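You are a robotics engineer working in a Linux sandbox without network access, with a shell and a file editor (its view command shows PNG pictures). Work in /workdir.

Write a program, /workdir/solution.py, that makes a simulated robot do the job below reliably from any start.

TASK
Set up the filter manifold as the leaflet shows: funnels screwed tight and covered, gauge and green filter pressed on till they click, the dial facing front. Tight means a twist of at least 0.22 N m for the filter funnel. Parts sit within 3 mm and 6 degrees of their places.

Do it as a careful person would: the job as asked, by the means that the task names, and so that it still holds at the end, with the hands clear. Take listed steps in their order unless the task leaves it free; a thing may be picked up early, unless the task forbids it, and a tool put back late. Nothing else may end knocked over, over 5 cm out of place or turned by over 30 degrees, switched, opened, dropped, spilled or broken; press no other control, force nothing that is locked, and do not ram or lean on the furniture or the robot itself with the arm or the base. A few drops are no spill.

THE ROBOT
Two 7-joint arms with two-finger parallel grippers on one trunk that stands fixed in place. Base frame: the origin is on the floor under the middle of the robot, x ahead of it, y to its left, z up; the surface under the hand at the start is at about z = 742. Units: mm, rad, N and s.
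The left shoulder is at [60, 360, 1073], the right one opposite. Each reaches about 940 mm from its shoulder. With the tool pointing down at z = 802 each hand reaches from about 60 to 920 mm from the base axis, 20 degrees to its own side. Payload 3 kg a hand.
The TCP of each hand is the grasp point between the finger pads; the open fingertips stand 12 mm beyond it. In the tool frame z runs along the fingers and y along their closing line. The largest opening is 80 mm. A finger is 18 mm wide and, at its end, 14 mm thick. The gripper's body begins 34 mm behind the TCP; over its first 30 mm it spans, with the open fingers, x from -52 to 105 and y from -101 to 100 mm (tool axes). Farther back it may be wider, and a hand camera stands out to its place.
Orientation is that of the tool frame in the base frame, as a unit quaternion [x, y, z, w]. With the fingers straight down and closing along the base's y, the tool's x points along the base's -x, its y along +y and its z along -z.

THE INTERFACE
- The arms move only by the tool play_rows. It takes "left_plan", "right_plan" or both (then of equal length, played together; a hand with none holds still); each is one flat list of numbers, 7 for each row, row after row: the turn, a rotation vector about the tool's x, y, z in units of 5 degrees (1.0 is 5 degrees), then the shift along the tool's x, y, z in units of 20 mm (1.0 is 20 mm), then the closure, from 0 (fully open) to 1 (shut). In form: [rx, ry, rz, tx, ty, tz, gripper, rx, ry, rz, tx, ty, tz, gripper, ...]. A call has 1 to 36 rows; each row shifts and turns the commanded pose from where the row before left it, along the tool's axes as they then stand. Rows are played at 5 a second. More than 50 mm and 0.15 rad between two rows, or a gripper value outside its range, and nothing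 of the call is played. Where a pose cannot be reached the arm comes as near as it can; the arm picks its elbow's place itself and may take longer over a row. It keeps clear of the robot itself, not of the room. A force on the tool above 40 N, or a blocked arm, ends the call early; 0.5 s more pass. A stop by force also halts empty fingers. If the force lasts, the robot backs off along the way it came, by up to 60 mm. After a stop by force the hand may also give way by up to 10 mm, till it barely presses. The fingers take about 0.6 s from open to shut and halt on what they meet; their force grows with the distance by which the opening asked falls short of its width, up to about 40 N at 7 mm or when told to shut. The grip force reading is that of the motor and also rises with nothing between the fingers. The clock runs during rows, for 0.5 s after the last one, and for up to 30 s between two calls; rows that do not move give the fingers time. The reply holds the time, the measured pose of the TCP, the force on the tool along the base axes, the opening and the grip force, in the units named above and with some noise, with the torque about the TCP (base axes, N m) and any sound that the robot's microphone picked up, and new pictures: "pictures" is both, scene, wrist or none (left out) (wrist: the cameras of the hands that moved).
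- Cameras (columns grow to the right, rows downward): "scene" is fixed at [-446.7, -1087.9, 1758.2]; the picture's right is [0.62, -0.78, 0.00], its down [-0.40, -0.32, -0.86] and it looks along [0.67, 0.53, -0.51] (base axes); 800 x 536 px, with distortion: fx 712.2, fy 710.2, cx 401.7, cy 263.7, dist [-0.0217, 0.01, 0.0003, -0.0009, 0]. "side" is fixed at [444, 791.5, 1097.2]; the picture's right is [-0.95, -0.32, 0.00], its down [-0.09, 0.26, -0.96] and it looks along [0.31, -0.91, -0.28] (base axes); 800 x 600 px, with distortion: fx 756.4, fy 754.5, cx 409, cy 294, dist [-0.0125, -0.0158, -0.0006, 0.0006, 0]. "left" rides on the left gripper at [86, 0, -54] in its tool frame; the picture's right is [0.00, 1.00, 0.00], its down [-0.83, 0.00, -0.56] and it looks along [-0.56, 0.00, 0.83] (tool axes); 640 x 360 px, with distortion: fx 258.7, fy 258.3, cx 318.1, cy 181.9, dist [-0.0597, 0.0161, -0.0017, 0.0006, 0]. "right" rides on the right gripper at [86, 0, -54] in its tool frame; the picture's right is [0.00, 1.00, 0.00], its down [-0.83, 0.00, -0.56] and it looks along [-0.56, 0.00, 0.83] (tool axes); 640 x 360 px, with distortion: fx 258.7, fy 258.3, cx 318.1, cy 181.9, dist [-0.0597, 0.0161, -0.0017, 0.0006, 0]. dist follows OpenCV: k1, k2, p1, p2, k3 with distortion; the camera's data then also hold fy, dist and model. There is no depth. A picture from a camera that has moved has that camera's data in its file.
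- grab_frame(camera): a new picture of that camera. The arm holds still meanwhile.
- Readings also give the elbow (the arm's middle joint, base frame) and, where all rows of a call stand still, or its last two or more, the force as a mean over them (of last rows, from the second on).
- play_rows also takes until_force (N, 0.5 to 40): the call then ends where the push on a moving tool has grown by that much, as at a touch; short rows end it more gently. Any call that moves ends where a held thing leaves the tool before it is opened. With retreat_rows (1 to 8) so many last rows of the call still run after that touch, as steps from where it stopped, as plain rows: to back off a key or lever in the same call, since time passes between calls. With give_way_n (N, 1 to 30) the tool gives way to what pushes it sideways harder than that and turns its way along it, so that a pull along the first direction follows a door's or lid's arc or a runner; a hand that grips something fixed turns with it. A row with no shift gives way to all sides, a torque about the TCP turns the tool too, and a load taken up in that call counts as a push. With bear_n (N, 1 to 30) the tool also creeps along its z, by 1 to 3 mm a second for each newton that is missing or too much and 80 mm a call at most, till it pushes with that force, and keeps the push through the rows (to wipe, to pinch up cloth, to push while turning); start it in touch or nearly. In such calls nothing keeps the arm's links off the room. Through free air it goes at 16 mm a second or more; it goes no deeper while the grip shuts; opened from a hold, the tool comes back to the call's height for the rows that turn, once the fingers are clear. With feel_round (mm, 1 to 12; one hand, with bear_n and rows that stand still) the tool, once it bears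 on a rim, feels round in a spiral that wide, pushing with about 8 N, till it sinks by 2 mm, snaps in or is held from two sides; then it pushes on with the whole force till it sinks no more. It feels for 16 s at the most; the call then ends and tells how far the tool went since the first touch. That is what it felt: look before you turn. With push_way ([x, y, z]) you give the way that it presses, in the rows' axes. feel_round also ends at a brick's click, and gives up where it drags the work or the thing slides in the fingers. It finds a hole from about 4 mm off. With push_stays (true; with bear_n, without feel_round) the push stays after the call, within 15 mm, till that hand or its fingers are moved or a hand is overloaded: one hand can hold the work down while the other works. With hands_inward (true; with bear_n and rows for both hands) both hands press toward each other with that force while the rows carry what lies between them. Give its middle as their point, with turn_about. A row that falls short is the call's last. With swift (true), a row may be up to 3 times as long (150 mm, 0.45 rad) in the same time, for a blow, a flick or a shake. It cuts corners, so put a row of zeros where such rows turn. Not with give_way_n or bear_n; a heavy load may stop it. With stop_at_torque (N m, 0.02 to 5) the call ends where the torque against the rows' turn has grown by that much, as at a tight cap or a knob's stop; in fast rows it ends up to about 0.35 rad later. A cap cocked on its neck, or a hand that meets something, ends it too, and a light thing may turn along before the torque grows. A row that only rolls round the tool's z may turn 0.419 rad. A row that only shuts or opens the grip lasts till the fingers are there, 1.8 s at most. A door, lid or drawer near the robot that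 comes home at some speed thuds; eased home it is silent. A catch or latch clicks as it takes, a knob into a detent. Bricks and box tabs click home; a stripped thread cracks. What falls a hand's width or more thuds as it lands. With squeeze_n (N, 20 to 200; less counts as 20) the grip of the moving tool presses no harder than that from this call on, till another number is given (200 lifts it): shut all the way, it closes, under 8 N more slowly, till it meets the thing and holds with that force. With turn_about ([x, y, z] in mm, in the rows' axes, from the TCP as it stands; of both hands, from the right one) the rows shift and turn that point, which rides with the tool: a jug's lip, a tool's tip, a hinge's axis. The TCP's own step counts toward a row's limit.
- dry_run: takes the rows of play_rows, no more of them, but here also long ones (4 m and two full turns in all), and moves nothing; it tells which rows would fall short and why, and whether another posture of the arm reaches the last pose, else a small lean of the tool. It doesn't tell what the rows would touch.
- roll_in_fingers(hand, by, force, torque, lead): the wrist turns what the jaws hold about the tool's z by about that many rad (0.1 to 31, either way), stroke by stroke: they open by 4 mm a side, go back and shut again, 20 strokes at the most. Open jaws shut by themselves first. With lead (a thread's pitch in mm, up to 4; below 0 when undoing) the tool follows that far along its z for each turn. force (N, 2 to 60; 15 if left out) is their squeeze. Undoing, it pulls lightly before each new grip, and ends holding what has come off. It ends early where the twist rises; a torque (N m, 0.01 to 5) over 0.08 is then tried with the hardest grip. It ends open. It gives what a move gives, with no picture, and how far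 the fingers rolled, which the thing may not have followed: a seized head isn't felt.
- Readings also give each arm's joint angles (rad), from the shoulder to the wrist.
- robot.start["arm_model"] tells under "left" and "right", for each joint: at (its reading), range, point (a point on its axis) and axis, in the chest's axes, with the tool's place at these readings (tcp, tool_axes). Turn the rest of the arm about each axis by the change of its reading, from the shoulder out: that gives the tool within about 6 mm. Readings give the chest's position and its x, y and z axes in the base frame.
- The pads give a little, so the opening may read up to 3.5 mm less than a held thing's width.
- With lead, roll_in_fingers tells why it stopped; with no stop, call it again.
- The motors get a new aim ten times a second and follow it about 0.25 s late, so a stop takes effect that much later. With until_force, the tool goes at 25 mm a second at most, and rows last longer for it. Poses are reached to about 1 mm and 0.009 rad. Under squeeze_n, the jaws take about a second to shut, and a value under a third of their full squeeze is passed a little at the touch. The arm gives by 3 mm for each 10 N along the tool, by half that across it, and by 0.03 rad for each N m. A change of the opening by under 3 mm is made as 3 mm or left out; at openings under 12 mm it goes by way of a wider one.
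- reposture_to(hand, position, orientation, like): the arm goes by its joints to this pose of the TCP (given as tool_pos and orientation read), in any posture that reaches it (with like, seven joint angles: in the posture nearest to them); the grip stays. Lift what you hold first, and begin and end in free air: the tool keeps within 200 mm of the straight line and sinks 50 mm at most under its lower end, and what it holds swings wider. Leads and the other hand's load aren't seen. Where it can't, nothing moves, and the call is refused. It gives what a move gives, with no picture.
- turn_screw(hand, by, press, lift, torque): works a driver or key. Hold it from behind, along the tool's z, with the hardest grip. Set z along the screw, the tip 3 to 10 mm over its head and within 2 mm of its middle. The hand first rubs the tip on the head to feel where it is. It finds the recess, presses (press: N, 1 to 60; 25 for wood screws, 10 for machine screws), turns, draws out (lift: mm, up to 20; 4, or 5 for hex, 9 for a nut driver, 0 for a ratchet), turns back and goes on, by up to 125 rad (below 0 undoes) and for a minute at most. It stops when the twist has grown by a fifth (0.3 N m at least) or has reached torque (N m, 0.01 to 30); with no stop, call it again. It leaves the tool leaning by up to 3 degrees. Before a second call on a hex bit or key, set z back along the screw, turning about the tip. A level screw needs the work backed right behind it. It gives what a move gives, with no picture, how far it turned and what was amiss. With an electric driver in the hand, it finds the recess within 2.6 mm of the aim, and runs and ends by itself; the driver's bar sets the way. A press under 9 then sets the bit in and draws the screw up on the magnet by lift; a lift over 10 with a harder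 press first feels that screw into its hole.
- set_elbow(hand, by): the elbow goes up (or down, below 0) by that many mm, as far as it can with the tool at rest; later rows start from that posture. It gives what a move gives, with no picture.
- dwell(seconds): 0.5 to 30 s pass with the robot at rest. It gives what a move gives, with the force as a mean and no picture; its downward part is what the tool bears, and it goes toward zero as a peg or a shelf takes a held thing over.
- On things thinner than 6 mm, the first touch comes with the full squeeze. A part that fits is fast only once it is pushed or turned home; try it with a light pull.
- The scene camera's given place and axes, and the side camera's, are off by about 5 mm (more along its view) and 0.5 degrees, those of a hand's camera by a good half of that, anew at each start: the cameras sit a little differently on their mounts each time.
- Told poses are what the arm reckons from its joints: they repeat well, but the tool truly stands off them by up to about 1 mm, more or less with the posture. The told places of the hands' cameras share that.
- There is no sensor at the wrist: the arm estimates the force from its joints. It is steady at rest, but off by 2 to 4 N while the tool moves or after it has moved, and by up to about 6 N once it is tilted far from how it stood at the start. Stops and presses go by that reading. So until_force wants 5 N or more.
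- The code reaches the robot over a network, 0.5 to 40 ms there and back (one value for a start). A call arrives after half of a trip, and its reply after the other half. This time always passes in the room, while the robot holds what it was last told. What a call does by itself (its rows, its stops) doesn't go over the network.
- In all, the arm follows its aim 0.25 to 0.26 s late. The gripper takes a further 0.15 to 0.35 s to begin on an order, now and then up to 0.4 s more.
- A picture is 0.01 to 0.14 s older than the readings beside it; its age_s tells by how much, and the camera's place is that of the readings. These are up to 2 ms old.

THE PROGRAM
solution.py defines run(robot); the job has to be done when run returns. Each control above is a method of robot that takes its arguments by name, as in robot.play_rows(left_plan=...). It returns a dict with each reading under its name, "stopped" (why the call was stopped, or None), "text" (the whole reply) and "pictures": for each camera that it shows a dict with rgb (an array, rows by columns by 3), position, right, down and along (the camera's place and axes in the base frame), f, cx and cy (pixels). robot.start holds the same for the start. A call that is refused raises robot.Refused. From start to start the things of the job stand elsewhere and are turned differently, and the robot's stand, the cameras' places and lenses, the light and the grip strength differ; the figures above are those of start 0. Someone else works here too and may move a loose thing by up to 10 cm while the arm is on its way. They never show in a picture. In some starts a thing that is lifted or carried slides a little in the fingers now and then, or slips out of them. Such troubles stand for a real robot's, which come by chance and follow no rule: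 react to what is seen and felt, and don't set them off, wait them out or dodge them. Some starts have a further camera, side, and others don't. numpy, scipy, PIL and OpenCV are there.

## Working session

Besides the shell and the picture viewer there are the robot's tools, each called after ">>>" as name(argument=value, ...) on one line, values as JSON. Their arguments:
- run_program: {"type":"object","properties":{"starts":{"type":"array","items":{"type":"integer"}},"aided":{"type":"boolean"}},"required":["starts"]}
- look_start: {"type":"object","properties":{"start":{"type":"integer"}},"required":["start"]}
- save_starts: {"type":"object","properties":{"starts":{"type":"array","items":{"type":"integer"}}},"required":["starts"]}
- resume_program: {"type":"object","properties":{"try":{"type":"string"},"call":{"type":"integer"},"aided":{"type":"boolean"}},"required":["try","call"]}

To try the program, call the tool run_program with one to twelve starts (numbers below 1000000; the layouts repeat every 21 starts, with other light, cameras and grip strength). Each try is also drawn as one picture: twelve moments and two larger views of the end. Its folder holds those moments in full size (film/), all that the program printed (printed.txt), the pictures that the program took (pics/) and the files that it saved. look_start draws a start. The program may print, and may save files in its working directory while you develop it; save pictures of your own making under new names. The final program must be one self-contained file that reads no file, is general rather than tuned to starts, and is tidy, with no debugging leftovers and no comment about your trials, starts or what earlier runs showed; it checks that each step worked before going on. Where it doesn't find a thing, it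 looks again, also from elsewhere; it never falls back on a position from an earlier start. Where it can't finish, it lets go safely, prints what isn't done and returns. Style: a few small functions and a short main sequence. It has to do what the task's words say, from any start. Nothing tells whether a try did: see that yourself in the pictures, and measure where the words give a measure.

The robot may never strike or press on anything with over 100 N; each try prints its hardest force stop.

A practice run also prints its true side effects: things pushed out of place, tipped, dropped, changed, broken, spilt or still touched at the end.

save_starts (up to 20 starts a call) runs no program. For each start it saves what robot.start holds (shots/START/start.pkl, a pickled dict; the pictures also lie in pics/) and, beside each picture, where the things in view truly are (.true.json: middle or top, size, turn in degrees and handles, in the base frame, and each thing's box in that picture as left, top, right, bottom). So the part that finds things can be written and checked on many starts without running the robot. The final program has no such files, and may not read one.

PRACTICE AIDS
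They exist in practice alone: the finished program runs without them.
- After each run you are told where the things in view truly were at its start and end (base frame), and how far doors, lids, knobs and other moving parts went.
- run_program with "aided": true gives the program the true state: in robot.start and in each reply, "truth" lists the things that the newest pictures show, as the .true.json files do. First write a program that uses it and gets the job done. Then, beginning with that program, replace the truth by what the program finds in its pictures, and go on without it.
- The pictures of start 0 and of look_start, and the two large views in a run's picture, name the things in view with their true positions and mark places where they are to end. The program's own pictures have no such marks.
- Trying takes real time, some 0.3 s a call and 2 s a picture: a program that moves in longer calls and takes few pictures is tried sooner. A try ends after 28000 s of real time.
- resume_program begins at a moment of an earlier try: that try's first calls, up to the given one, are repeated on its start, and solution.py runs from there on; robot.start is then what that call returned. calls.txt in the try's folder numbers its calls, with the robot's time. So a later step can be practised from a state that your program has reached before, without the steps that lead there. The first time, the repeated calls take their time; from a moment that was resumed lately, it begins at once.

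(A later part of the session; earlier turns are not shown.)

View /tmp/a.png

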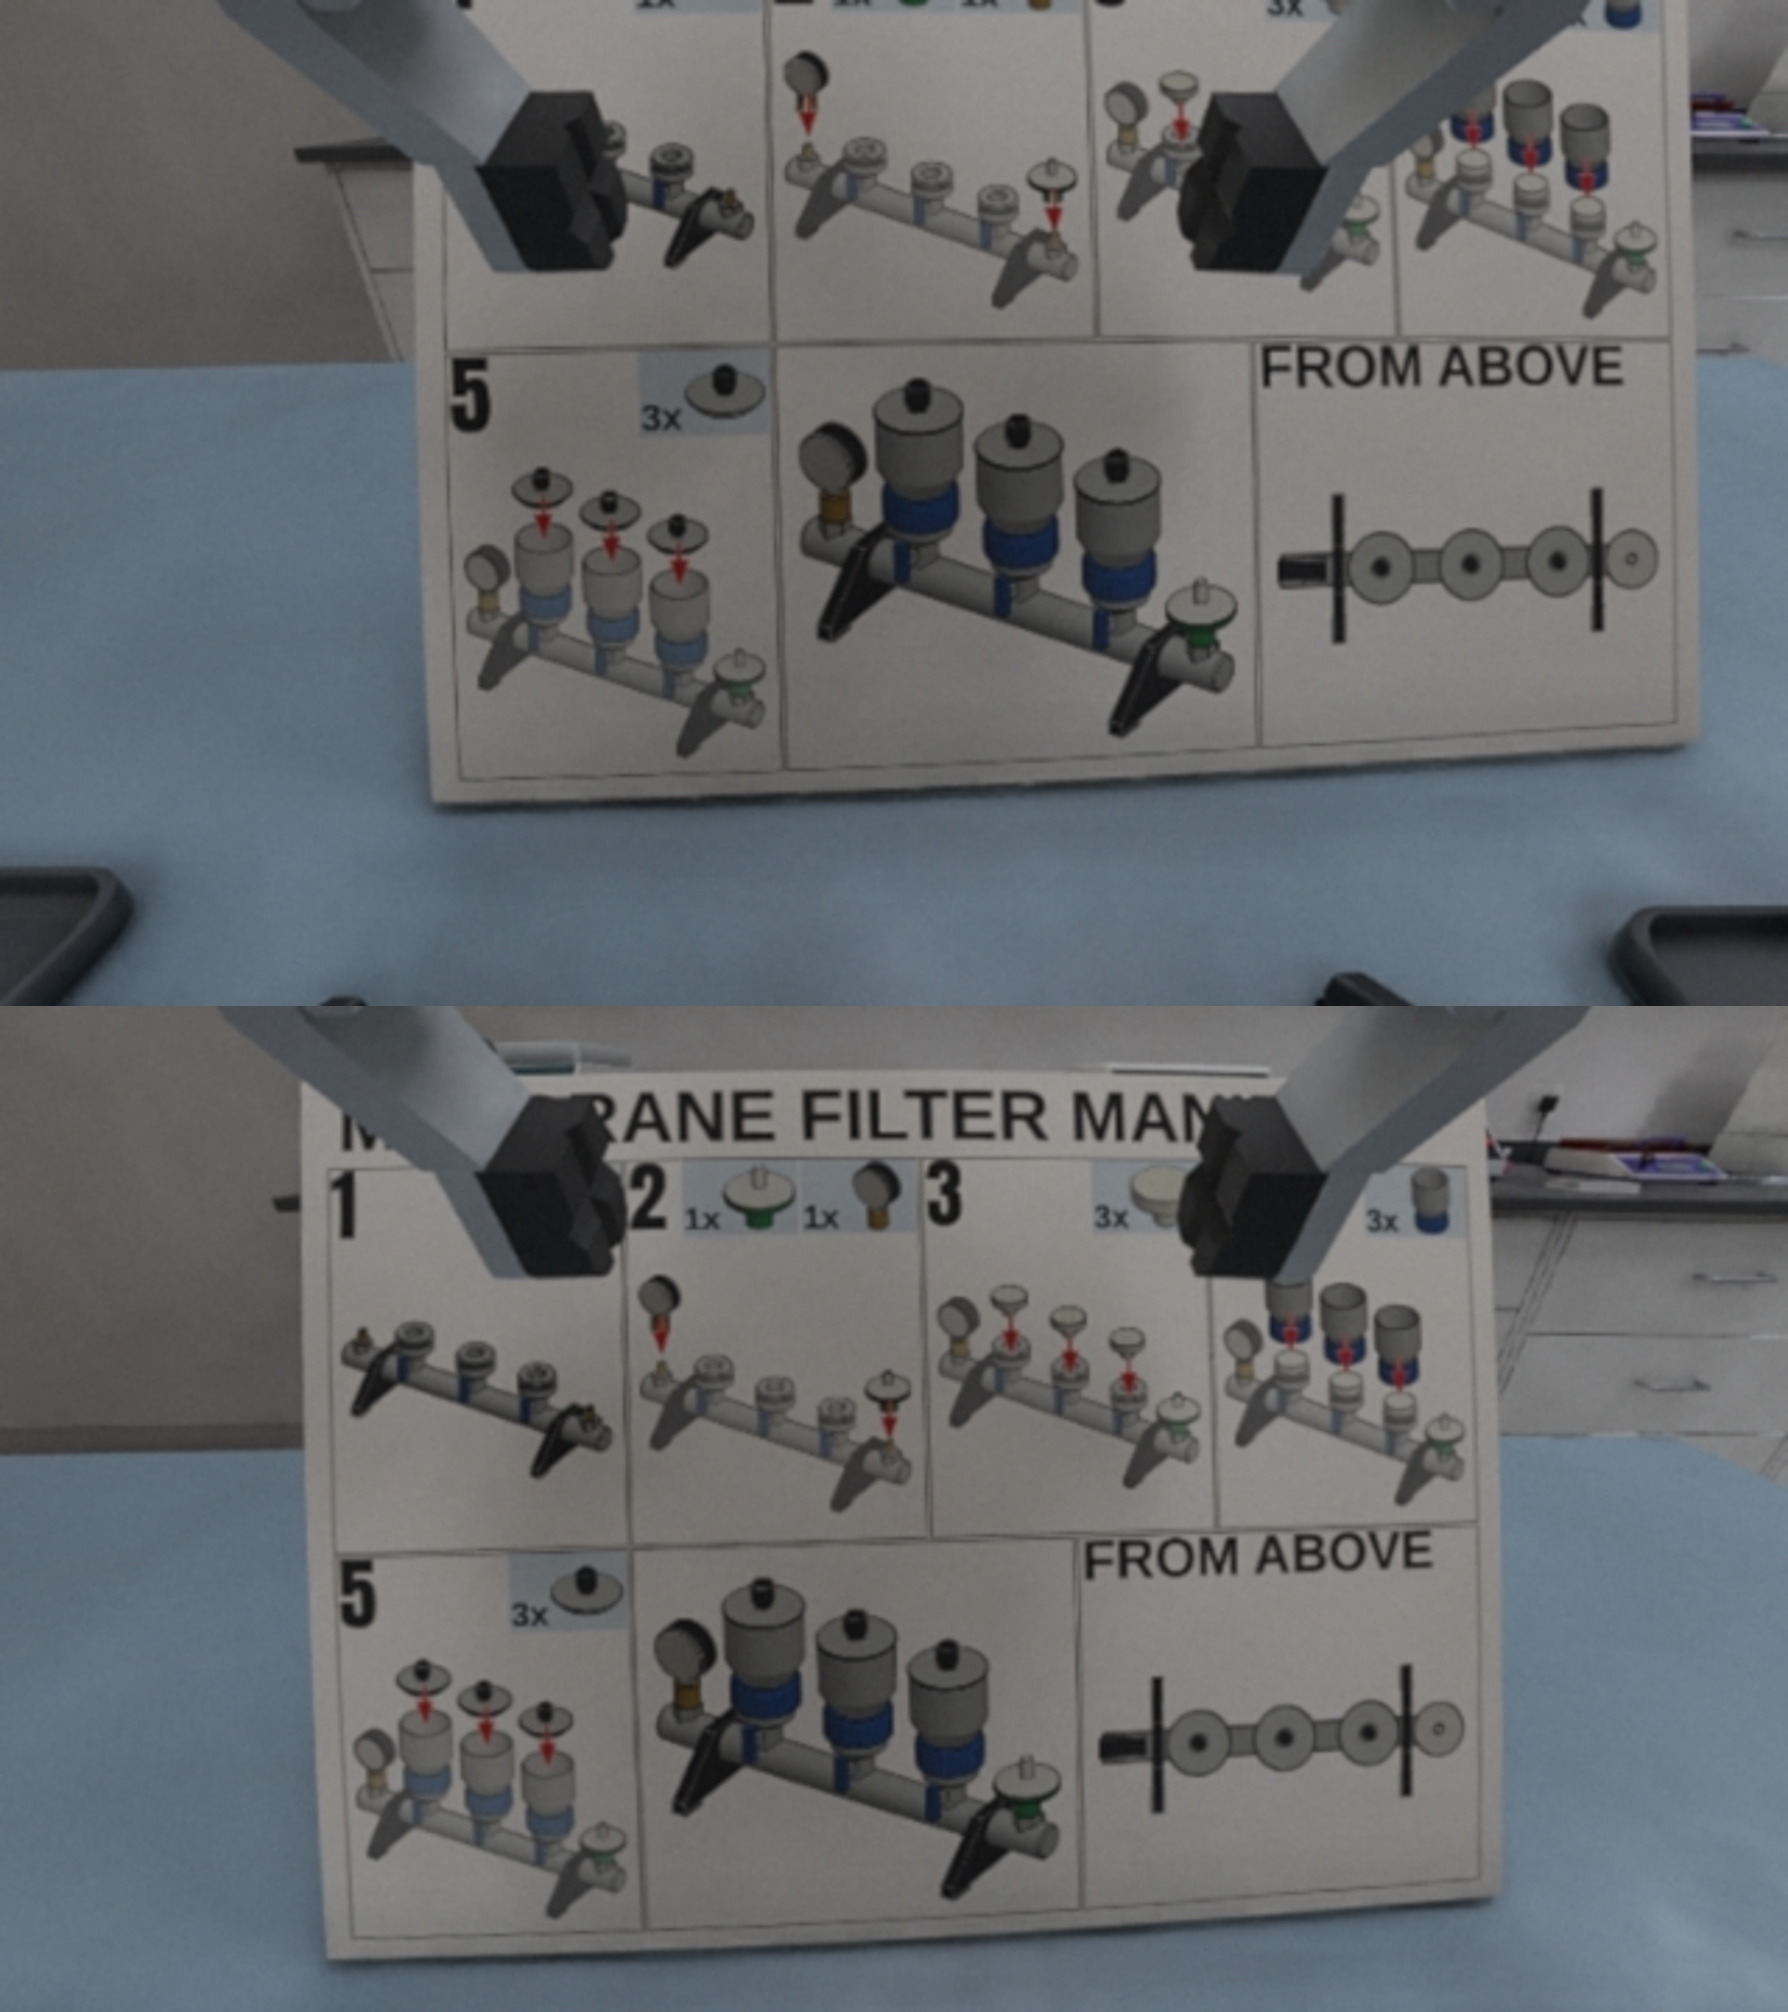

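View /tmp/b.png

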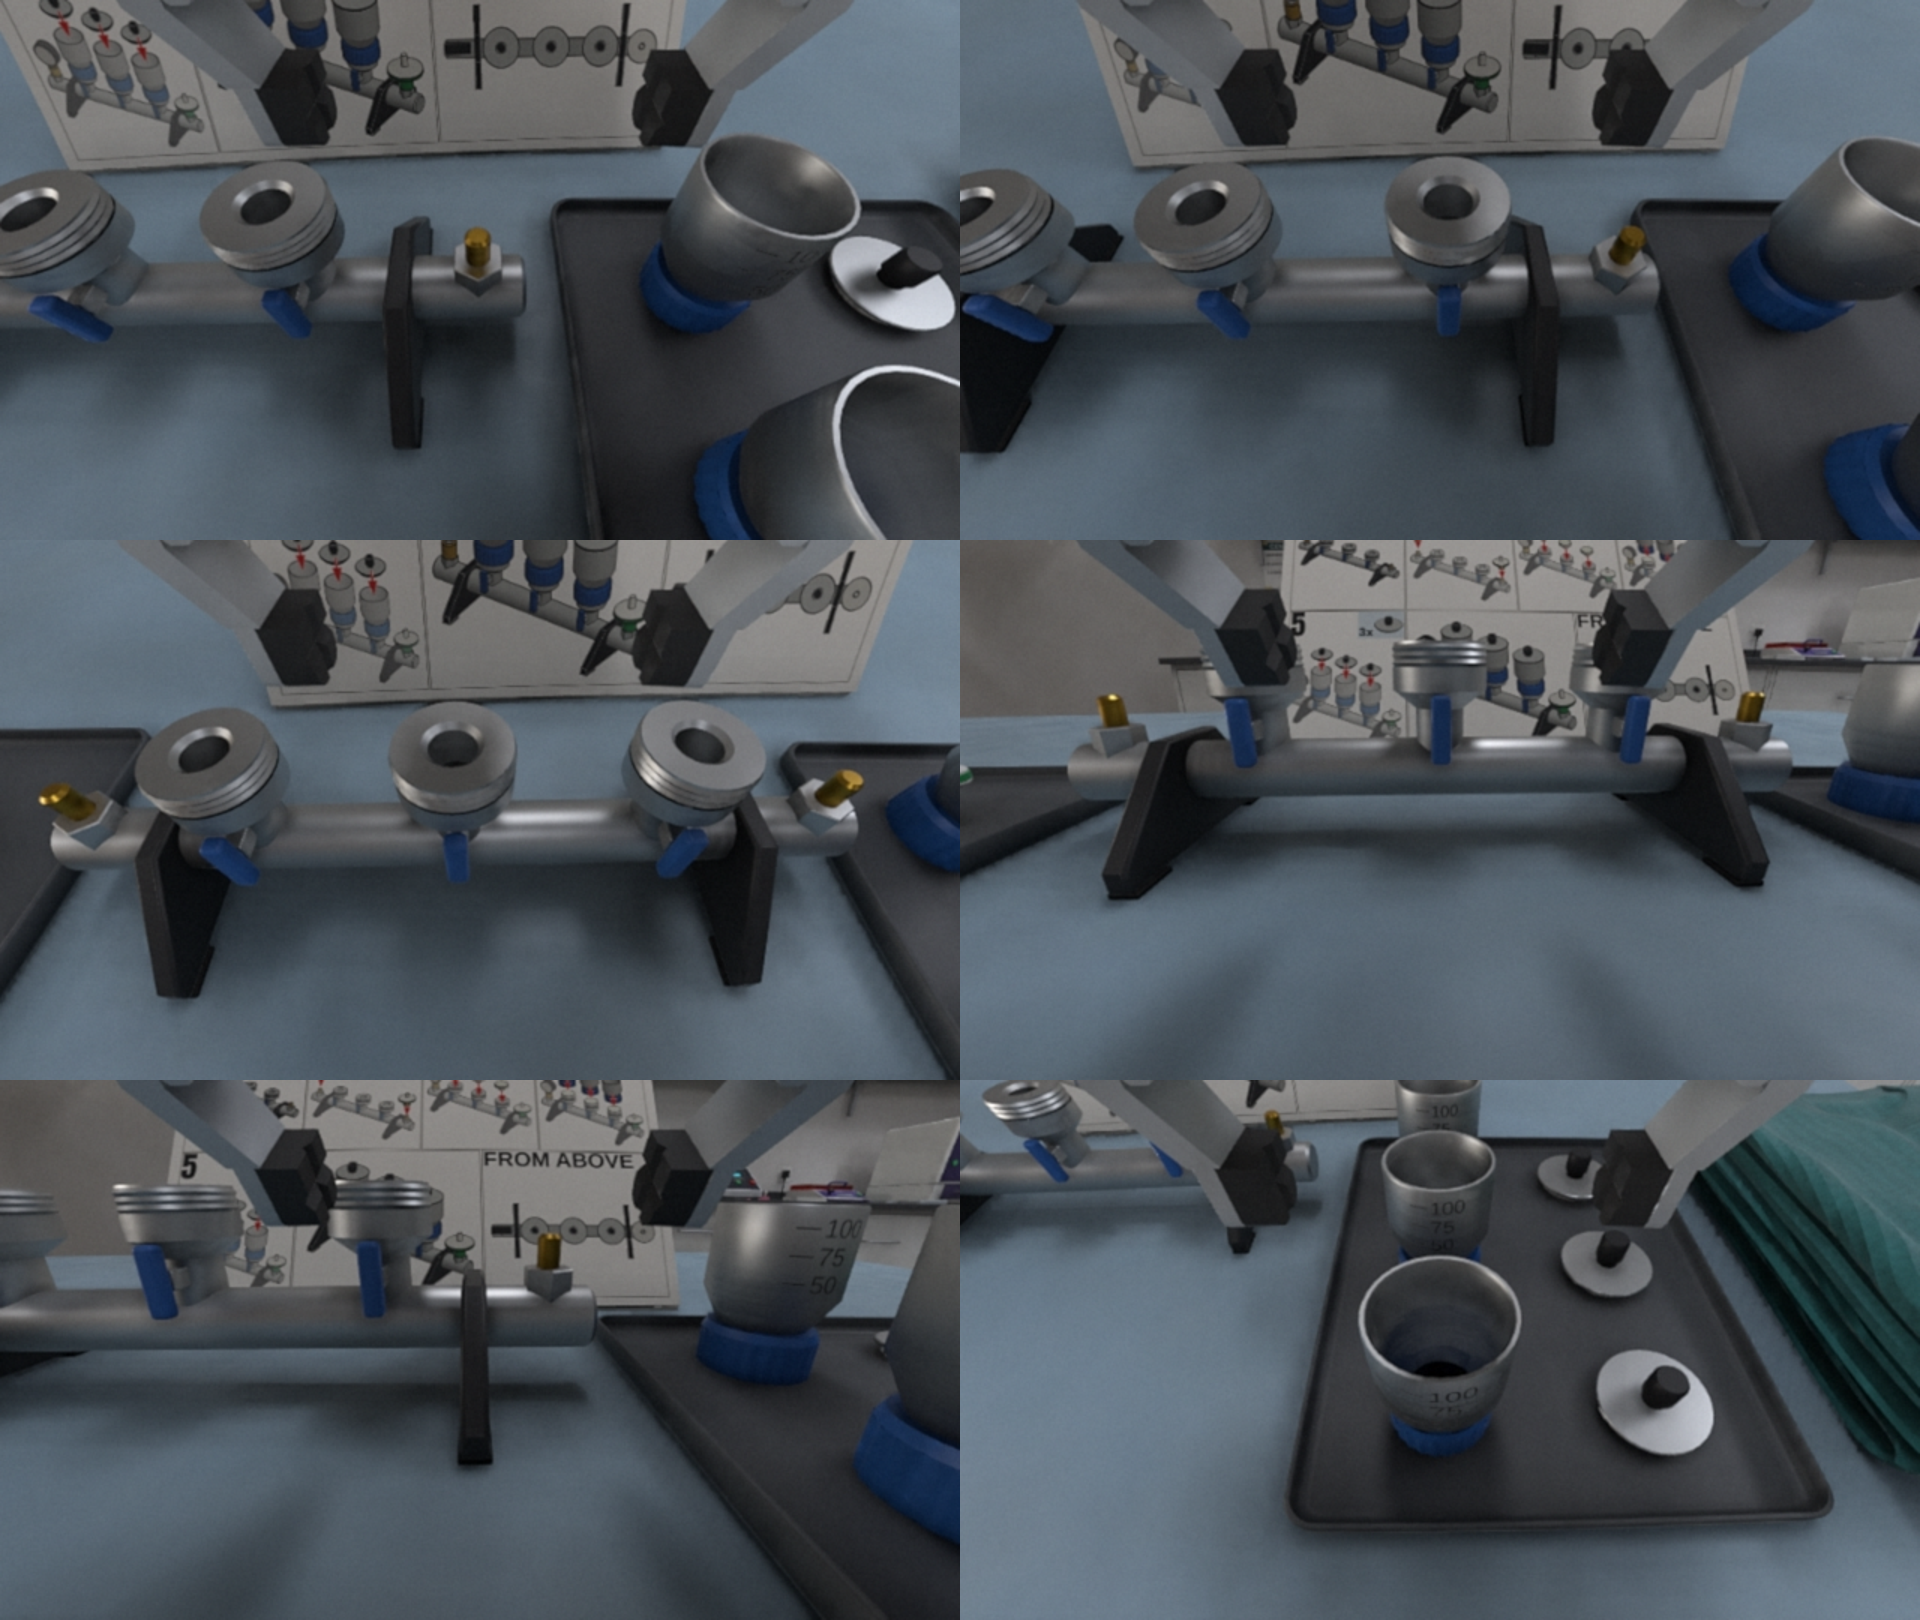

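View /tmp/c.png

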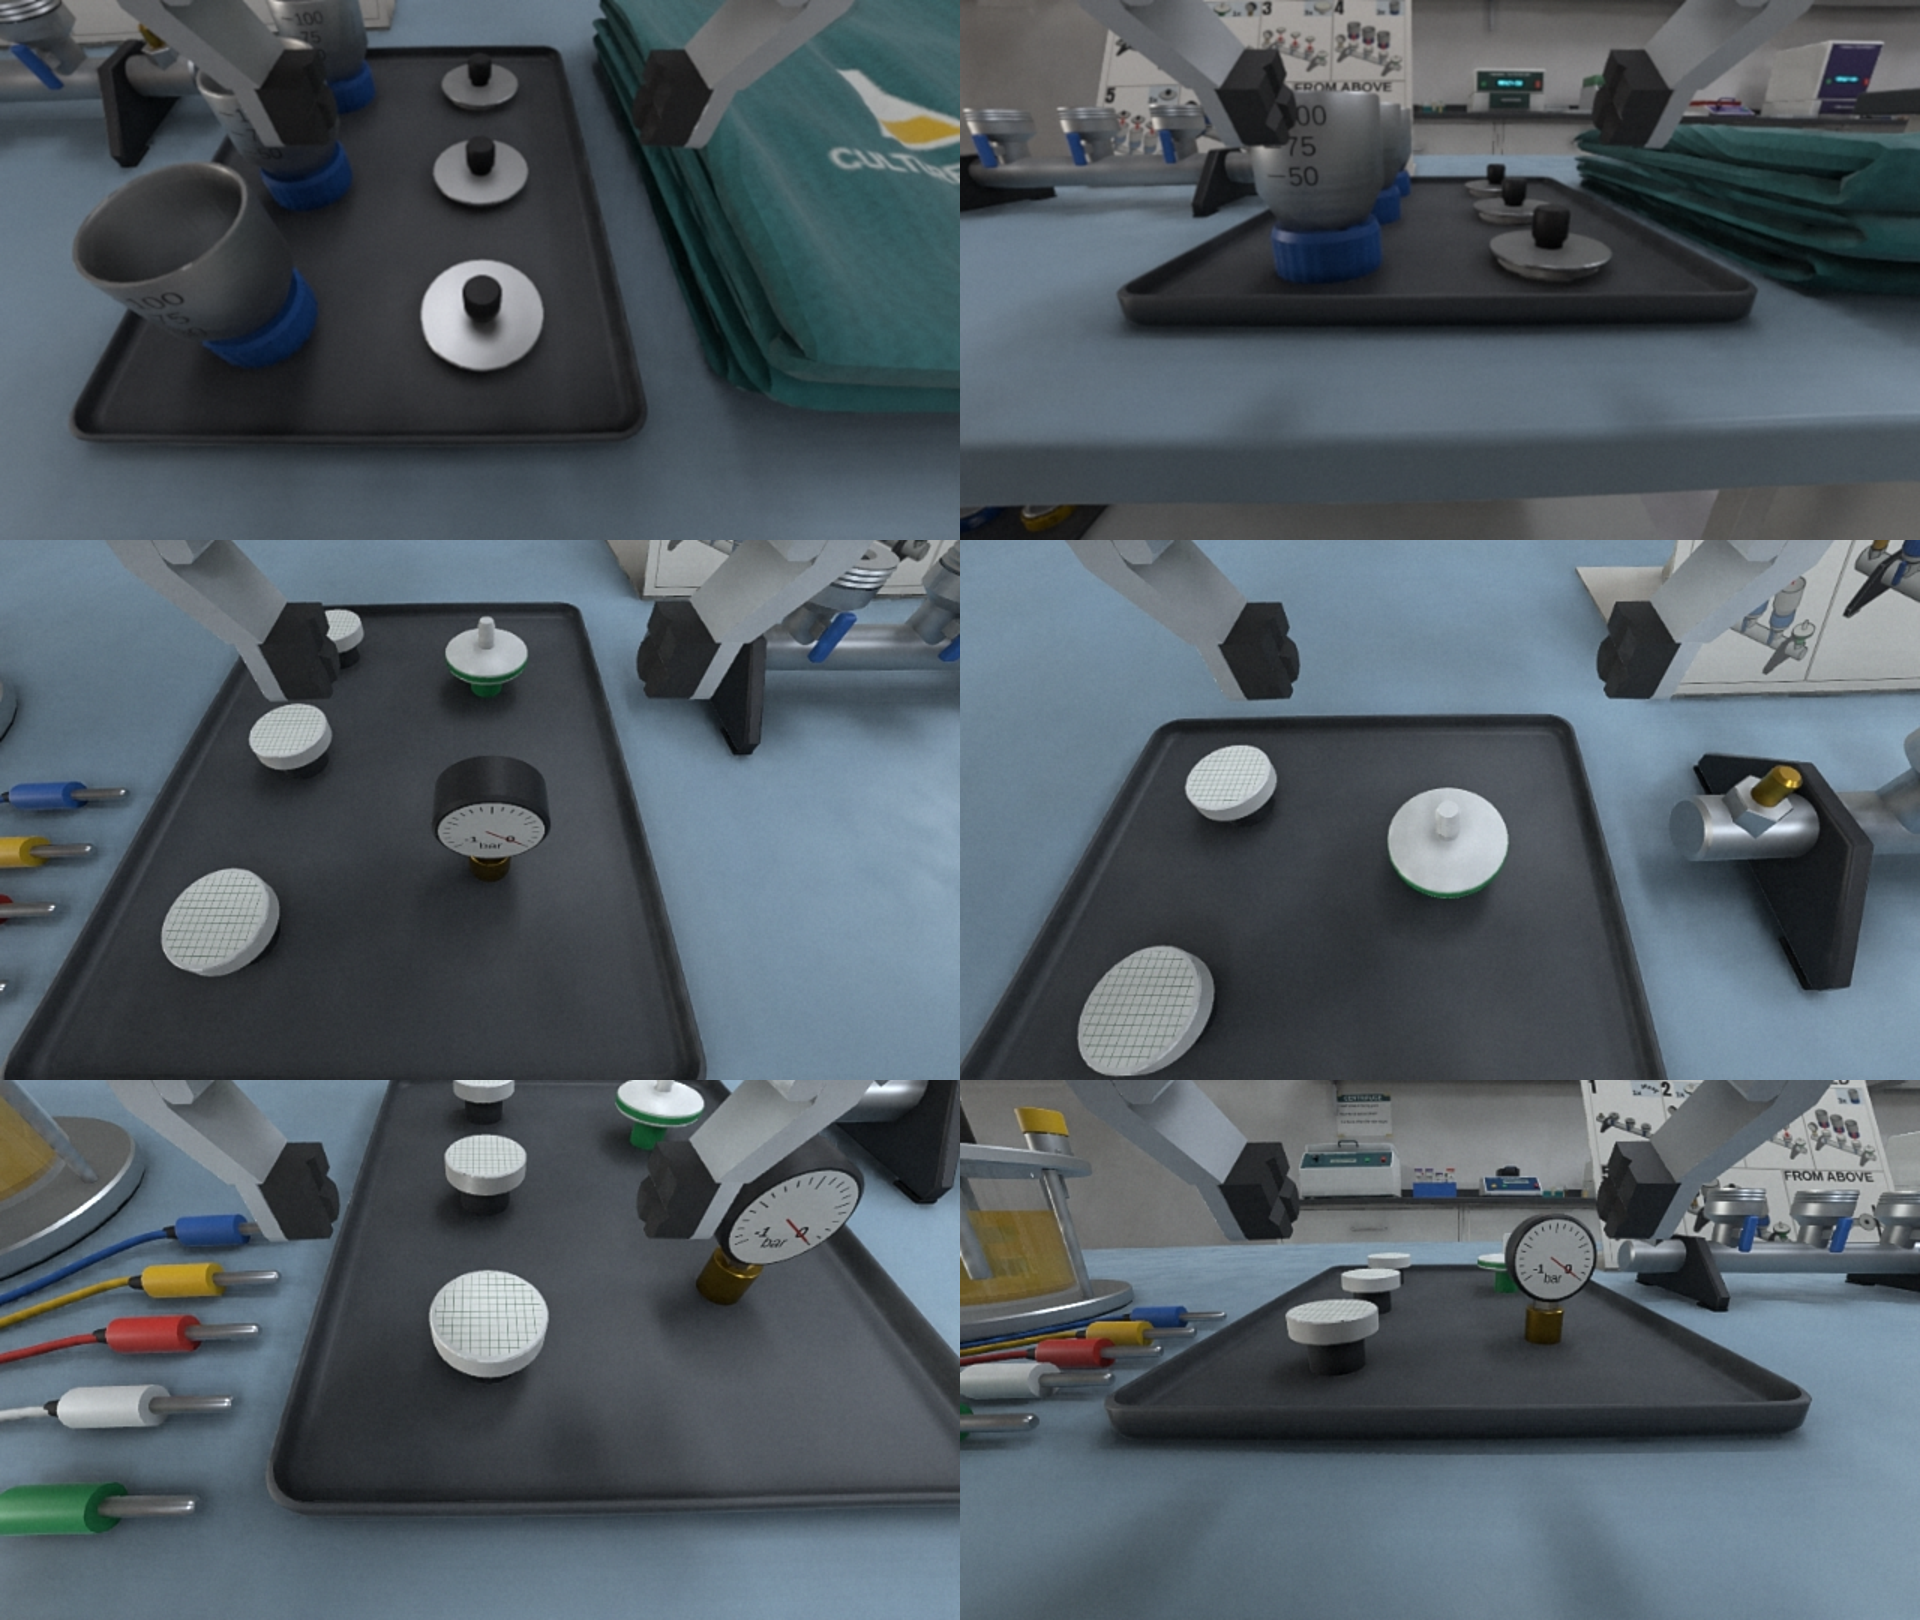

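```bash
cd /workdir; cat > dev/cam.py <<'E'
import json, numpy as np, cv2
from PIL import Image
def load(path):
    path=path.replace('.png','')
    d=json.load(open(path+'.json'))
    for k in ('position','right','down','along','dist'): d[k]=np.array(d[k],float)
    d['rgb']=np.array(Image.open(path+'.png').convert('RGB'))
    return d
def axes(c): return np.array([c['right'],c['down'],c['along']])
def proj(c,P):
    q=(np.asarray(P,float)-c['position'])@axes(c).T
    x,y=q[...,0]/q[...,2],q[...,1]/q[...,2]; k1,k2,p1,p2,k3=c['dist']; r=x*x+y*y
    g=1+k1*r+k2*r*r
    return np.stack([c['f']*(x*g+2*p1*x*y+p2*(r+2*x*x))+c['cx'],c['fy']*(y*g+p1*(r+2*y*y)+2*p2*x*y)+c['cy']],-1)
def ray(c,uv):
    K=np.array([[c['f'],0,c['cx']],[0,c['fy'],c['cy']],[0,0,1]])
    n=cv2.undistortPoints(np.array(uv,float).reshape(-1,1,2),K,c['dist']).reshape(-1,2)
    return np.c_[n,np.ones(len(n))]@axes(c)
def plane_view(c,o,ex,ey,xr,yr,s=10,grid=5,gain=1.5):
    xs=np.arange(xr[0],xr[1],1/s); ys=np.arange(yr[1],yr[0],-1/s)
    P=np.array(o,float)+xs[None,:,None]*np.array(ex,float)+ys[:,None,None]*np.array(ey,float)
    uv=proj(c,P).astype(np.float32)
    im=cv2.remap(c['rgb'],uv[...,0],uv[...,1],cv2.INTER_CUBIC)
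    im=(255*(im/255.)**(1/gain)).astype(np.uint8)
    for x in range(int(np.ceil(xr[0]/grid))*grid,int(xr[1]),grid):
        for y in range(int(np.ceil(yr[0]/grid))*grid,int(yr[1]),grid):
            cv2.circle(im,(int((x-xr[0])*s),int((yr[1]-y)*s)),1,(255,0,0),-1)
        if x%(2*grid)==0: cv2.putText(im,str(x),(int((x-xr[0])*s)-8,12),0,.4,(255,255,0))
    for y in range(int(np.ceil(yr[0]/grid))*grid,int(yr[1]),grid):
        cv2.putText(im,str(y),(0,int((yr[1]-y)*s)+4),0,.4,(255,255,0))
    return im
def tile(ims,cols,out):
    h=max(i.shape[0] for i in ims); w=max(i.shape[1] for i in ims)
    W=np.zeros((h*((len(ims)+cols-1)//cols),w*cols,3),np.uint8)
    for k,i in enumerate(ims): W[(k//cols)*h:(k//cols)*h+i.shape[0],(k%cols)*w:(k%cols)*w+i.shape[1]]=i
    Image.fromarray(W).save(out)
E
cat > /tmp/a.py <<'E'
import sys; sys.path.insert(0,'dev')
from cam import *
P='runs/003_start8/pics/'
def side(f,o,xr=(-35,35),yr=(-5,85)):
    c=load(P+f); d=np.array(o)-c['position']; d[2]=0; d/=np.linalg.norm(d)
    print(f,c['position']-o)
    return plane_view(c,o,[d[1],-d[0],0],[0,0,1],xr,yr,s=7)
ims=[side('028_left',[687,187,744]),side('030_left',[817,187,744]),side('027_left',[817,187,744]),side('030_left',[651,291,745]),side('022_right',[644,-352,744]),side('022_right',[645,-462,744]),side('014_right',[824,-86,740],yr=(10,100)),side('015_right',[829,-241,740],yr=(10,100))]
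tile(ims,4,'/tmp/a.png')
E
python3 /tmp/a.py
```

```text
028_left [-207.2   54.1   69.9]
030_left [-327.7   53.9   55.2]
027_left [-252.   105.9  129.2]
030_left [-161.7  -50.1   54.2]
022_right [-184.2  -57.3   70.4]
022_right [-185.2   52.7   70.4]
014_right [-184.7    0.2   84.4]
015_right [-169.7   31.4   84.5]
```

View /tmp/a.png

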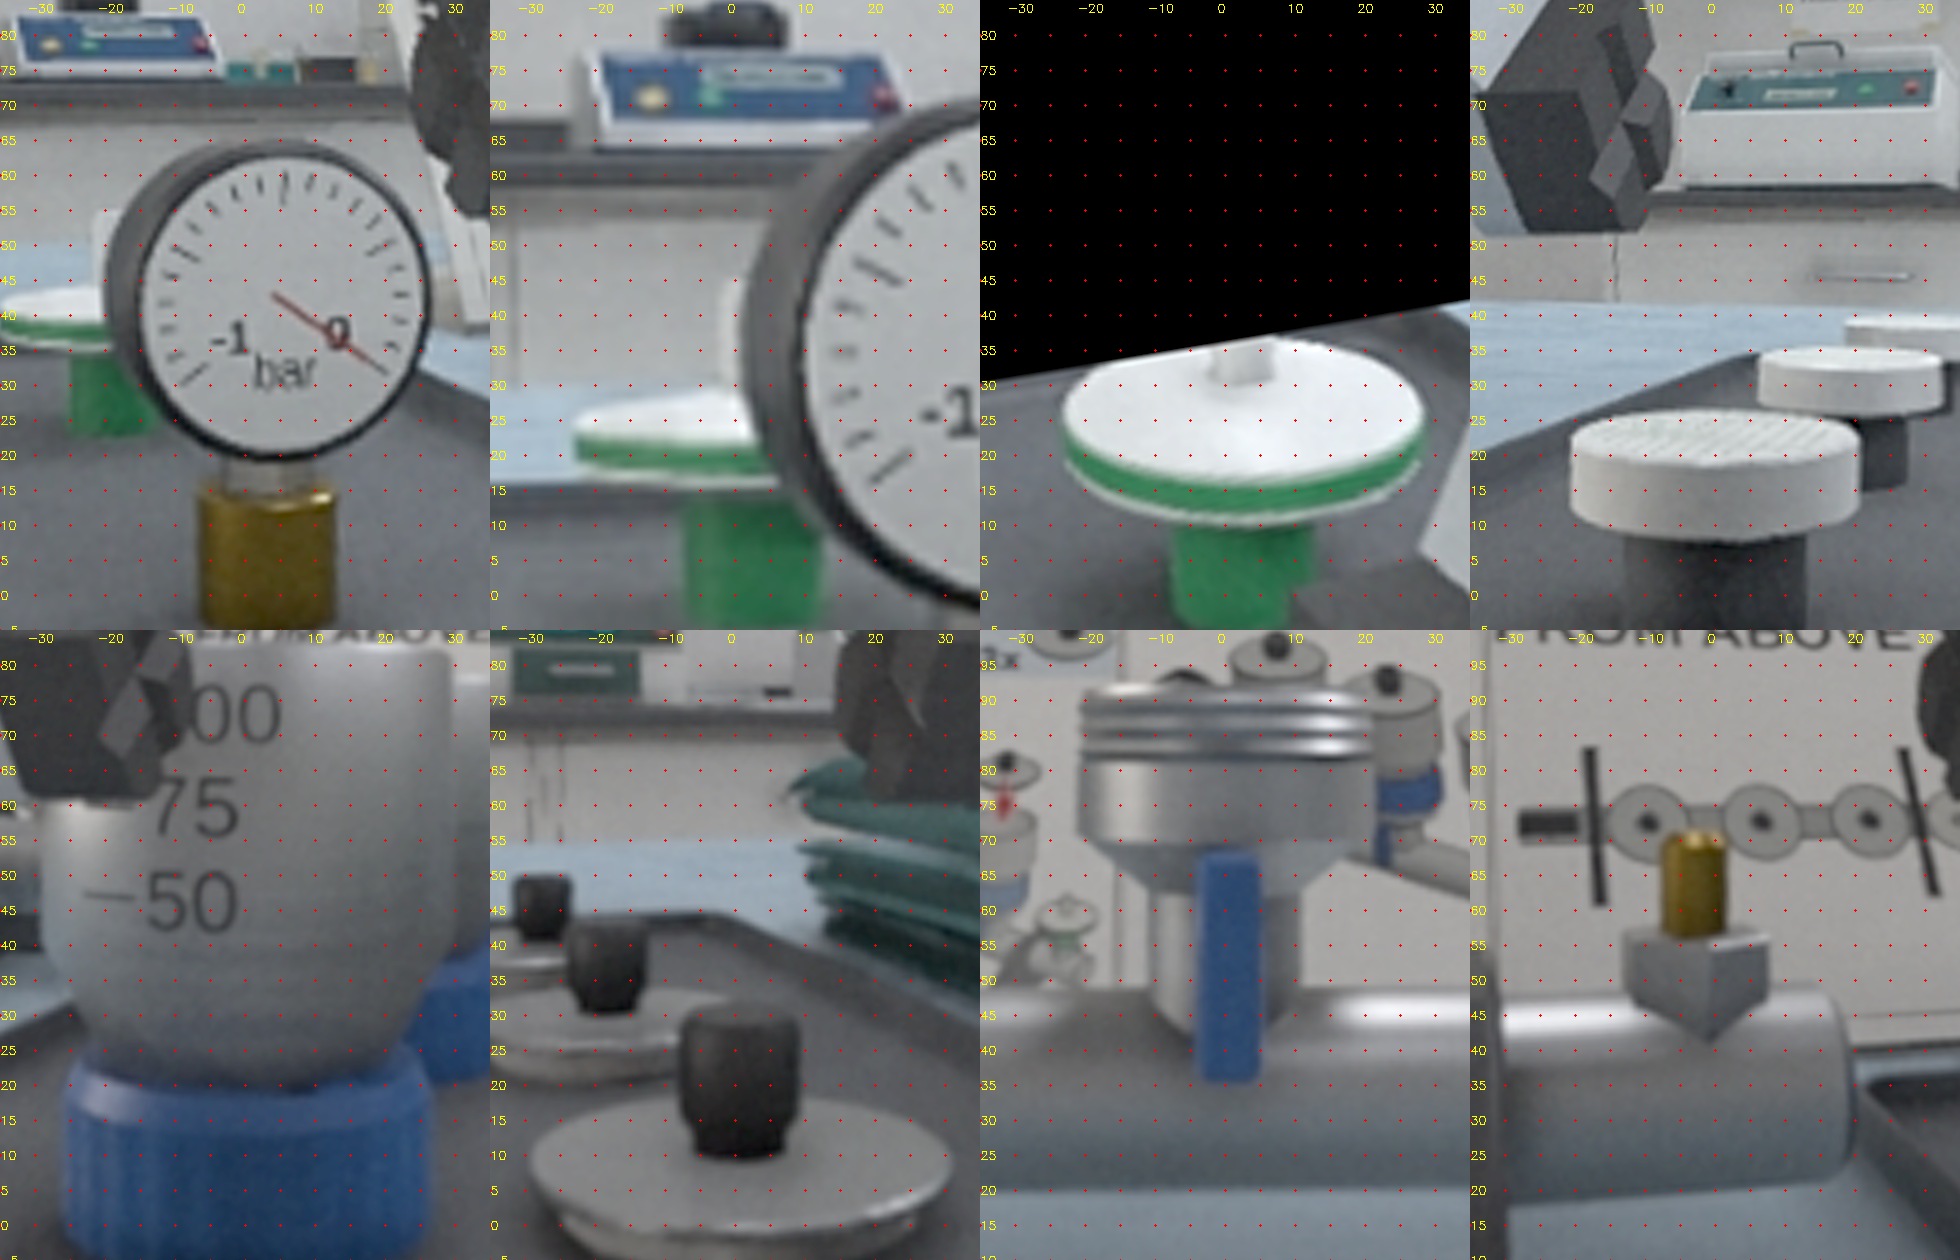

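```bash
cd /workdir; cat > dev/lib0.py <<'E'
import numpy as np, pickle
from scipy.spatial.transform import Rotation as Rot, Slerp
DOWN = Rot.from_quat([0,1,0,0]); Z=np.array([0,0,1.])
def facing(yaw=0,pitch=0):
    return Rot.from_euler('z',yaw,degrees=True)*Rot.from_euler('y',-pitch,degrees=True)*DOWN
N=[0]
class Arm:
    def __init__(s,robot,name):
        s.r=robot; s.n=name; s.last=robot.start; s.grip=1-s.last[name+'_opening']/80 if s.last[name+'_grip_force']<3 else 1.0
        s.grip=float(np.clip(s.grip,0,1)); s.sync()
    def sync(s): s.cp,s.cr=s.pos,s.rot
    @property
    def pos(s): return np.array(s.last[s.n+'_tool_pos'],float)
    @property
    def rot(s): return Rot.from_quat(s.last[s.n+'_orientation'])
    def log(s,tag=''):
        l=s.last;n=s.n; N[0]+=1
        e=(s.rot*s.cr.inv()).as_rotvec(degrees=True).round(1)
        extra=[x for x in l['text'].split('\n') if not x.startswith(('left_','right_','chest','clock','truth')) and 'joints allow' not in x]
        print(N[0],tag,n[0],'t',l['clock'],l[n+'_tool_pos'],'d',(s.pos-s.cp).round(1),e,'F',l.get(n+'_mean force',l[n+'_ft_force']),'T',l[n+'_wrist_torque'],'o',l[n+'_opening'],l[n+'_grip_force'],'q4',l[n+'_joint angles'][3],l['stopped'] or '',extra or '')
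    def play(s,rows,tag='',**k):
        s.last=s.r.play_rows(**{s.n+'_plan':[float(x) for x in np.ravel(rows)]},**k)
        for r in rows:
            s.cp=s.cp+s.cr.apply(np.array(r[3:6])*20); s.cr=s.cr*Rot.from_rotvec(np.array(r[:3])*5,degrees=True)
        s.log(tag)
        if s.last['stopped'] or 'bear_n' in k or 'give_way_n' in k or 'out of reach' in s.last['text']: s.sync()
        return s.last
    def rows(s,poses,step=40,turn=.14):
        out=[];p0,R0=s.cp,s.cr
        for p,R in poses:
            R=R0 if R is None else R
            d=np.array(p,float)-p0; w=(R0.inv()*R).as_rotvec()
            n=int(max(1,np.ceil(np.linalg.norm(d)/step),np.ceil(np.linalg.norm(w)/turn)))
            for i in range(n):
                Ri=R0*Rot.from_rotvec(w*i/n)
                out.append([*(np.degrees(w/n)/5),*(Ri.inv().apply(d/n)/20),s.grip])
            p0,R0=np.array(p,float),R
        return out
    def move(s,p,R=None,step=40,still=2,turn=.14,**k):
        rows=s.rows([(p,R)],step,turn)+[[0]*6+[s.grip]]*still
        return s.play(rows,**k)
    def still(s,n=2,**k): return s.play([[0]*6+[s.grip]]*n,**k)
    def jaws(s,opening,**k):
        s.grip=float(np.clip(1-opening/80,0,1))
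        return s.play([[0]*6+[s.grip]]*2,tag='jaws',**k)
    def down(s): return [float(x) for x in s.cr.inv().apply(-Z)]
    def truth(s,*names):
        for t in s.last.get('truth',[]):
            if any(n in t['name'] for n in names): print('     ',t['name'],t['centre'],t['yaw'],t['tilt'],t['foot_top_z'])
E
cat > dev/e2.py <<'E'
def run(robot):
    L,R=Arm(robot,'left'),Arm(robot,'right')
    T=740; M=np.array([824,-86,T]); u=np.array([-0.035,1,0])
    L.move([687,187,860],facing(0,20),pictures='wrist')
    L.still(); L.still(5)
    for i in range(4): L.move(L.cp+[0.3,0,0],tag='x+.3')
    for i in range(4): L.move(L.cp+[-0.3,0.3,0.3],tag='x-.3')
    L.move([687,187,789],step=15,pictures='wrist')
    L.jaws(0,pictures='wrist'); L.truth('gauge')
    L.move([687,187,880],step=20,pictures='wrist'); L.truth('gauge')
    P=M+152*u
    L.move(P+Z*140,facing(2,20),pictures='wrist'); L.truth('gauge','manif')
    L.move(P+Z*120,step=10,pictures='wrist'); L.truth('gauge','manif')
    L.move(P+Z*95,step=2,until_force=6,pictures='wrist'); L.truth('gauge','manif')
    L.still(3)
    L.still(10,bear_n=28,feel_round=4,push_way=L.down(),pictures='wrist'); L.truth('gauge','manif')
    L.still(3)
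    L.jaws(60,pictures='wrist'); L.truth('gauge','manif')
    L.move(L.cp+Z*60,pictures='wrist'); L.truth('gauge','manif')
    L.jaws(80)
    L.move([817,187,850],facing(0,15),pictures='wrist')
    L.move([817,187,768.5],step=15,pictures='wrist')
    L.jaws(0,pictures='wrist'); L.truth('guard')
    L.move([817,187,830],step=20,pictures='wrist'); L.truth('guard')
    L.move([640,-60,830],facing(0,15),pictures='wrist'); L.truth('guard')
    L.move([640,-60,772],step=20)
    L.move([640,-60,755],step=1,until_force=5,pictures='wrist'); L.truth('guard')
    L.still(3)
    L.jaws(80,pictures='wrist'); L.truth('guard')
    L.move([640,-60,900]); L.move([600,300,950])
    R.move([640,-60,850],facing(0,15),pictures='wrist')
    R.move([640,-60,764.5],step=15,pictures='wrist')
    R.jaws(0,pictures='wrist'); R.truth('guard')
    R.move([640,-60,860],step=20,pictures='wrist'); R.truth('guard')
    P=M-152*u
    R.move(P+Z*120-[100,0,0],facing(0,15))
    R.move(P+Z*120,facing(0,15),pictures='wrist'); R.truth('guard','manif')
    R.move(P+Z*100,step=10,pictures='wrist'); R.truth('guard','manif')
    R.move(P+Z*75,step=1,until_force=6,pictures='wrist'); R.truth('guard','manif')
    R.still(3)
    R.move(R.cp-Z*25,step=1,until_force=28,pictures='wrist'); R.truth('guard','manif')
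    R.still(3)
    R.move(R.cp+Z*4,step=1); R.move(R.cp+Z*4,step=1)
    R.jaws(60,pictures='wrist'); R.truth('guard','manif')
    R.move(R.cp+Z*80,pictures='both'); R.truth('guard','manif','gauge')
E
cat dev/lib0.py dev/e2.py > solution.py
```

```text
(no output)
```

>>> run_program(starts=[8], aided=true)

```text
start 8: the program ran to its end; ended at 105 s after 49 calls; force stops 0; side effects: none; picture: runs/004_start8/film.png
truly, at the start (base frame, mm): membrane support middle [651.0, 291.0, 758.0], turned -90.0 degrees; funnel cover middle [645.0, -462.0, 758.0], turned -89.0 degrees; membrane support middle [751.0, 292.0, 758.0], turned -90.0 degrees; funnel cover middle [745.0, -461.0, 758.0], turned -89.0 degrees; membrane support middle [851.0, 292.0, 758.0], turned -90.0 degrees; funnel cover middle [845.0, -460.0, 758.0], turned -89.0 degrees; filter funnel middle [644.0, -352.0, 784.0], turned -89.0 degrees; filter funnel middle [744.0, -351.0, 784.0], turned -89.0 degrees; filter funnel middle [844.0, -350.0, 784.0], turned -89.0 degrees; vacuum gauge middle [687.0, 187.0, 777.0], turned -90.0 degrees; pump guard filter middle [817.0, 187.0, 768.0], turned -90.0 degrees; filter manifold middle [824.0, -86.0, 785.0], turned -88.0 degrees; funnel tray middle [745.0, -406.0, 747.0], turned -89.0 degrees; green plug middle [592.0, 417.0, 747.0], turned 2.0 degrees; white plug middle [628.0, 418.0, 747.0], turned 2.0 degrees; red plug middle [661.0, 419.0, 747.0], turned 2.0 degrees
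truly, at the end (base frame, mm): membrane support middle [651.0, 292.0, 758.0], turned -90.0 degrees; funnel cover middle [645.0, -462.0, 758.0], turned -89.0 degrees; membrane support middle [751.0, 292.0, 758.0], turned -90.0 degrees; funnel cover middle [745.0, -461.0, 758.0], turned -89.0 degrees; membrane support middle [851.0, 293.0, 758.0], turned -90.0 degrees; funnel cover middle [845.0, -460.0, 758.0], turned -89.0 degrees; filter funnel middle [644.0, -352.0, 784.0], turned -89.0 degrees; filter funnel middle [744.0, -351.0, 784.0], turned -89.0 degrees; filter funnel middle [844.0, -350.0, 784.0], turned -89.0 degrees; vacuum gauge middle [819.0, 66.0, 830.0], turned -84.0 degrees; pump guard filter middle [827.0, -238.0, 820.0], turned -83.0 degrees; filter manifold middle [823.0, -86.0, 785.0], turned -88.0 degrees; green plug middle [592.0, 417.0, 747.0], turned 2.0 degrees; white plug middle [628.0, 418.0, 747.0], turned 2.0 degrees; manifold leaflet middle [1048.0, -155.0, 872.0], turned -87.0 degrees; red plug middle [661.0, 419.0, 747.0], turned 2.0 degrees
force on the tool changed by as much as was asked; the commanded pose now lies on the row's line, as far along as the tool got ["stopped in row 20 (right hand): the force on the tool changed by as much as was asked; the commanded pose now lies on the row's line, as far along as the tool got"]
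      pump guard filter [828.0, -238.0, 823.0] -84.0 7 [796.0, 850.0]
      filter manifold [825.0, -85.0, 785.0] -88.0 0 [740.0, 830.0]
      manifold leaflet [1048.0, -155.0, 872.0] -87.0 0 [740.0, 1005.0]
43  r t 91.3 [828.7, -236.8, 824.8] d [-0.1  0.   0. ] [ 0.1 -0.1  0. ] F [3.03, 1.51, 0.35] T [-0.14, 0.06, 0.05] o 48.4 38.5 q4 1.388  
44  r t 96.5 [830.0, -236.4, 821.0] d [ 1.2  0.4 21.2] [ 0.3 -0.5 -0.2] F [0.9, 1.0, 2.1] T [0.06, -0.12, 0.0] o 48.4 39.2 q4 1.381 stopped in row 24 (right hand): the force on the tool changed by as much as was asked; the commanded pose now lies on the row's line, as far along as the tool got ['heard: snap', "stopped in row 24 (right hand): the force on the tool changed by as much as was asked; the commanded pose now lies on the row's line, as far along as the tool got"]
      pump guard filter [830.0, -237.0, 820.0] -83.0 0 [796.0, 844.0]
      filter manifold [825.0, -85.0, 785.0] -88.0 0 [740.0, 830.0]
      manifold leaflet [1048.0, -155.0, 872.0] -87.0 0 [740.0, 1005.0]
45  r t 97.7 [829.3, -236.5, 821.2] d [-0.7 -0.1  0.2] [0. 0. 0.] F [3.93, 2.22, 1.9] T [0.04, -0.08, -0.05] o 48.4 39.1 q4 1.388  
46  r t 99.4 [828.2, -237.0, 821.2] d [-1.8 -0.6 -3.8] [0.  0.2 0. ] F [0.11, 2.32, -3.31] T [0.06, -0.26, -0.06] o 48.4 38.9 q4 1.391  
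47  r t 101.1 [827.3, -236.9, 822.3] d [-2.7 -0.5 -6.7] [-0.2  0.5  0.1] F [-2.0, 2.92, -11.77] T [-0.01, -0.27, -0.1] o 48.4 38.5 q4 1.393  
48 jaws r t 103.3 [827.9, -237.3, 821.1] d [-2.1 -0.9 -7.9] [-0.1  0.5 -0. ] F [-0.79, 0.18, -0.65] T [-0.04, -0.08, -0.1] o 60.5 0.0 q4 1.388  
      pump guard filter [827.0, -238.0, 820.0] -83.0 0 [796.0, 844.0]
      filter manifold [823.0, -86.0, 785.0] -88.0 0 [740.0, 830.0]
      manifold leaflet [1048.0, -155.0, 872.0] -87.0 0 [740.0, 1005.0]
49  r t 104.6 [829.2, -237.7, 908.9] d [-0.8 -1.3 -0.1] [-0.1  0.5 -0. ] F [0.14, -0.42, -0.1] T [-0.04, 0.01, -0.06] o 60.5 0.1 q4 1.405  
      vacuum gauge [819.0, 66.0, 830.0] -84.0 0 [797.0, 864.0]
      pump guard filter [827.0, -238.0, 820.0] -83.0 0 [796.0, 844.0]
      filter manifold [823.0, -86.0, 785.0] -88.0 0 [740.0, 830.0]
      manifold leaflet [1048.0, -155.0, 872.0] -87.0 0 [740.0, 1005.0]
```

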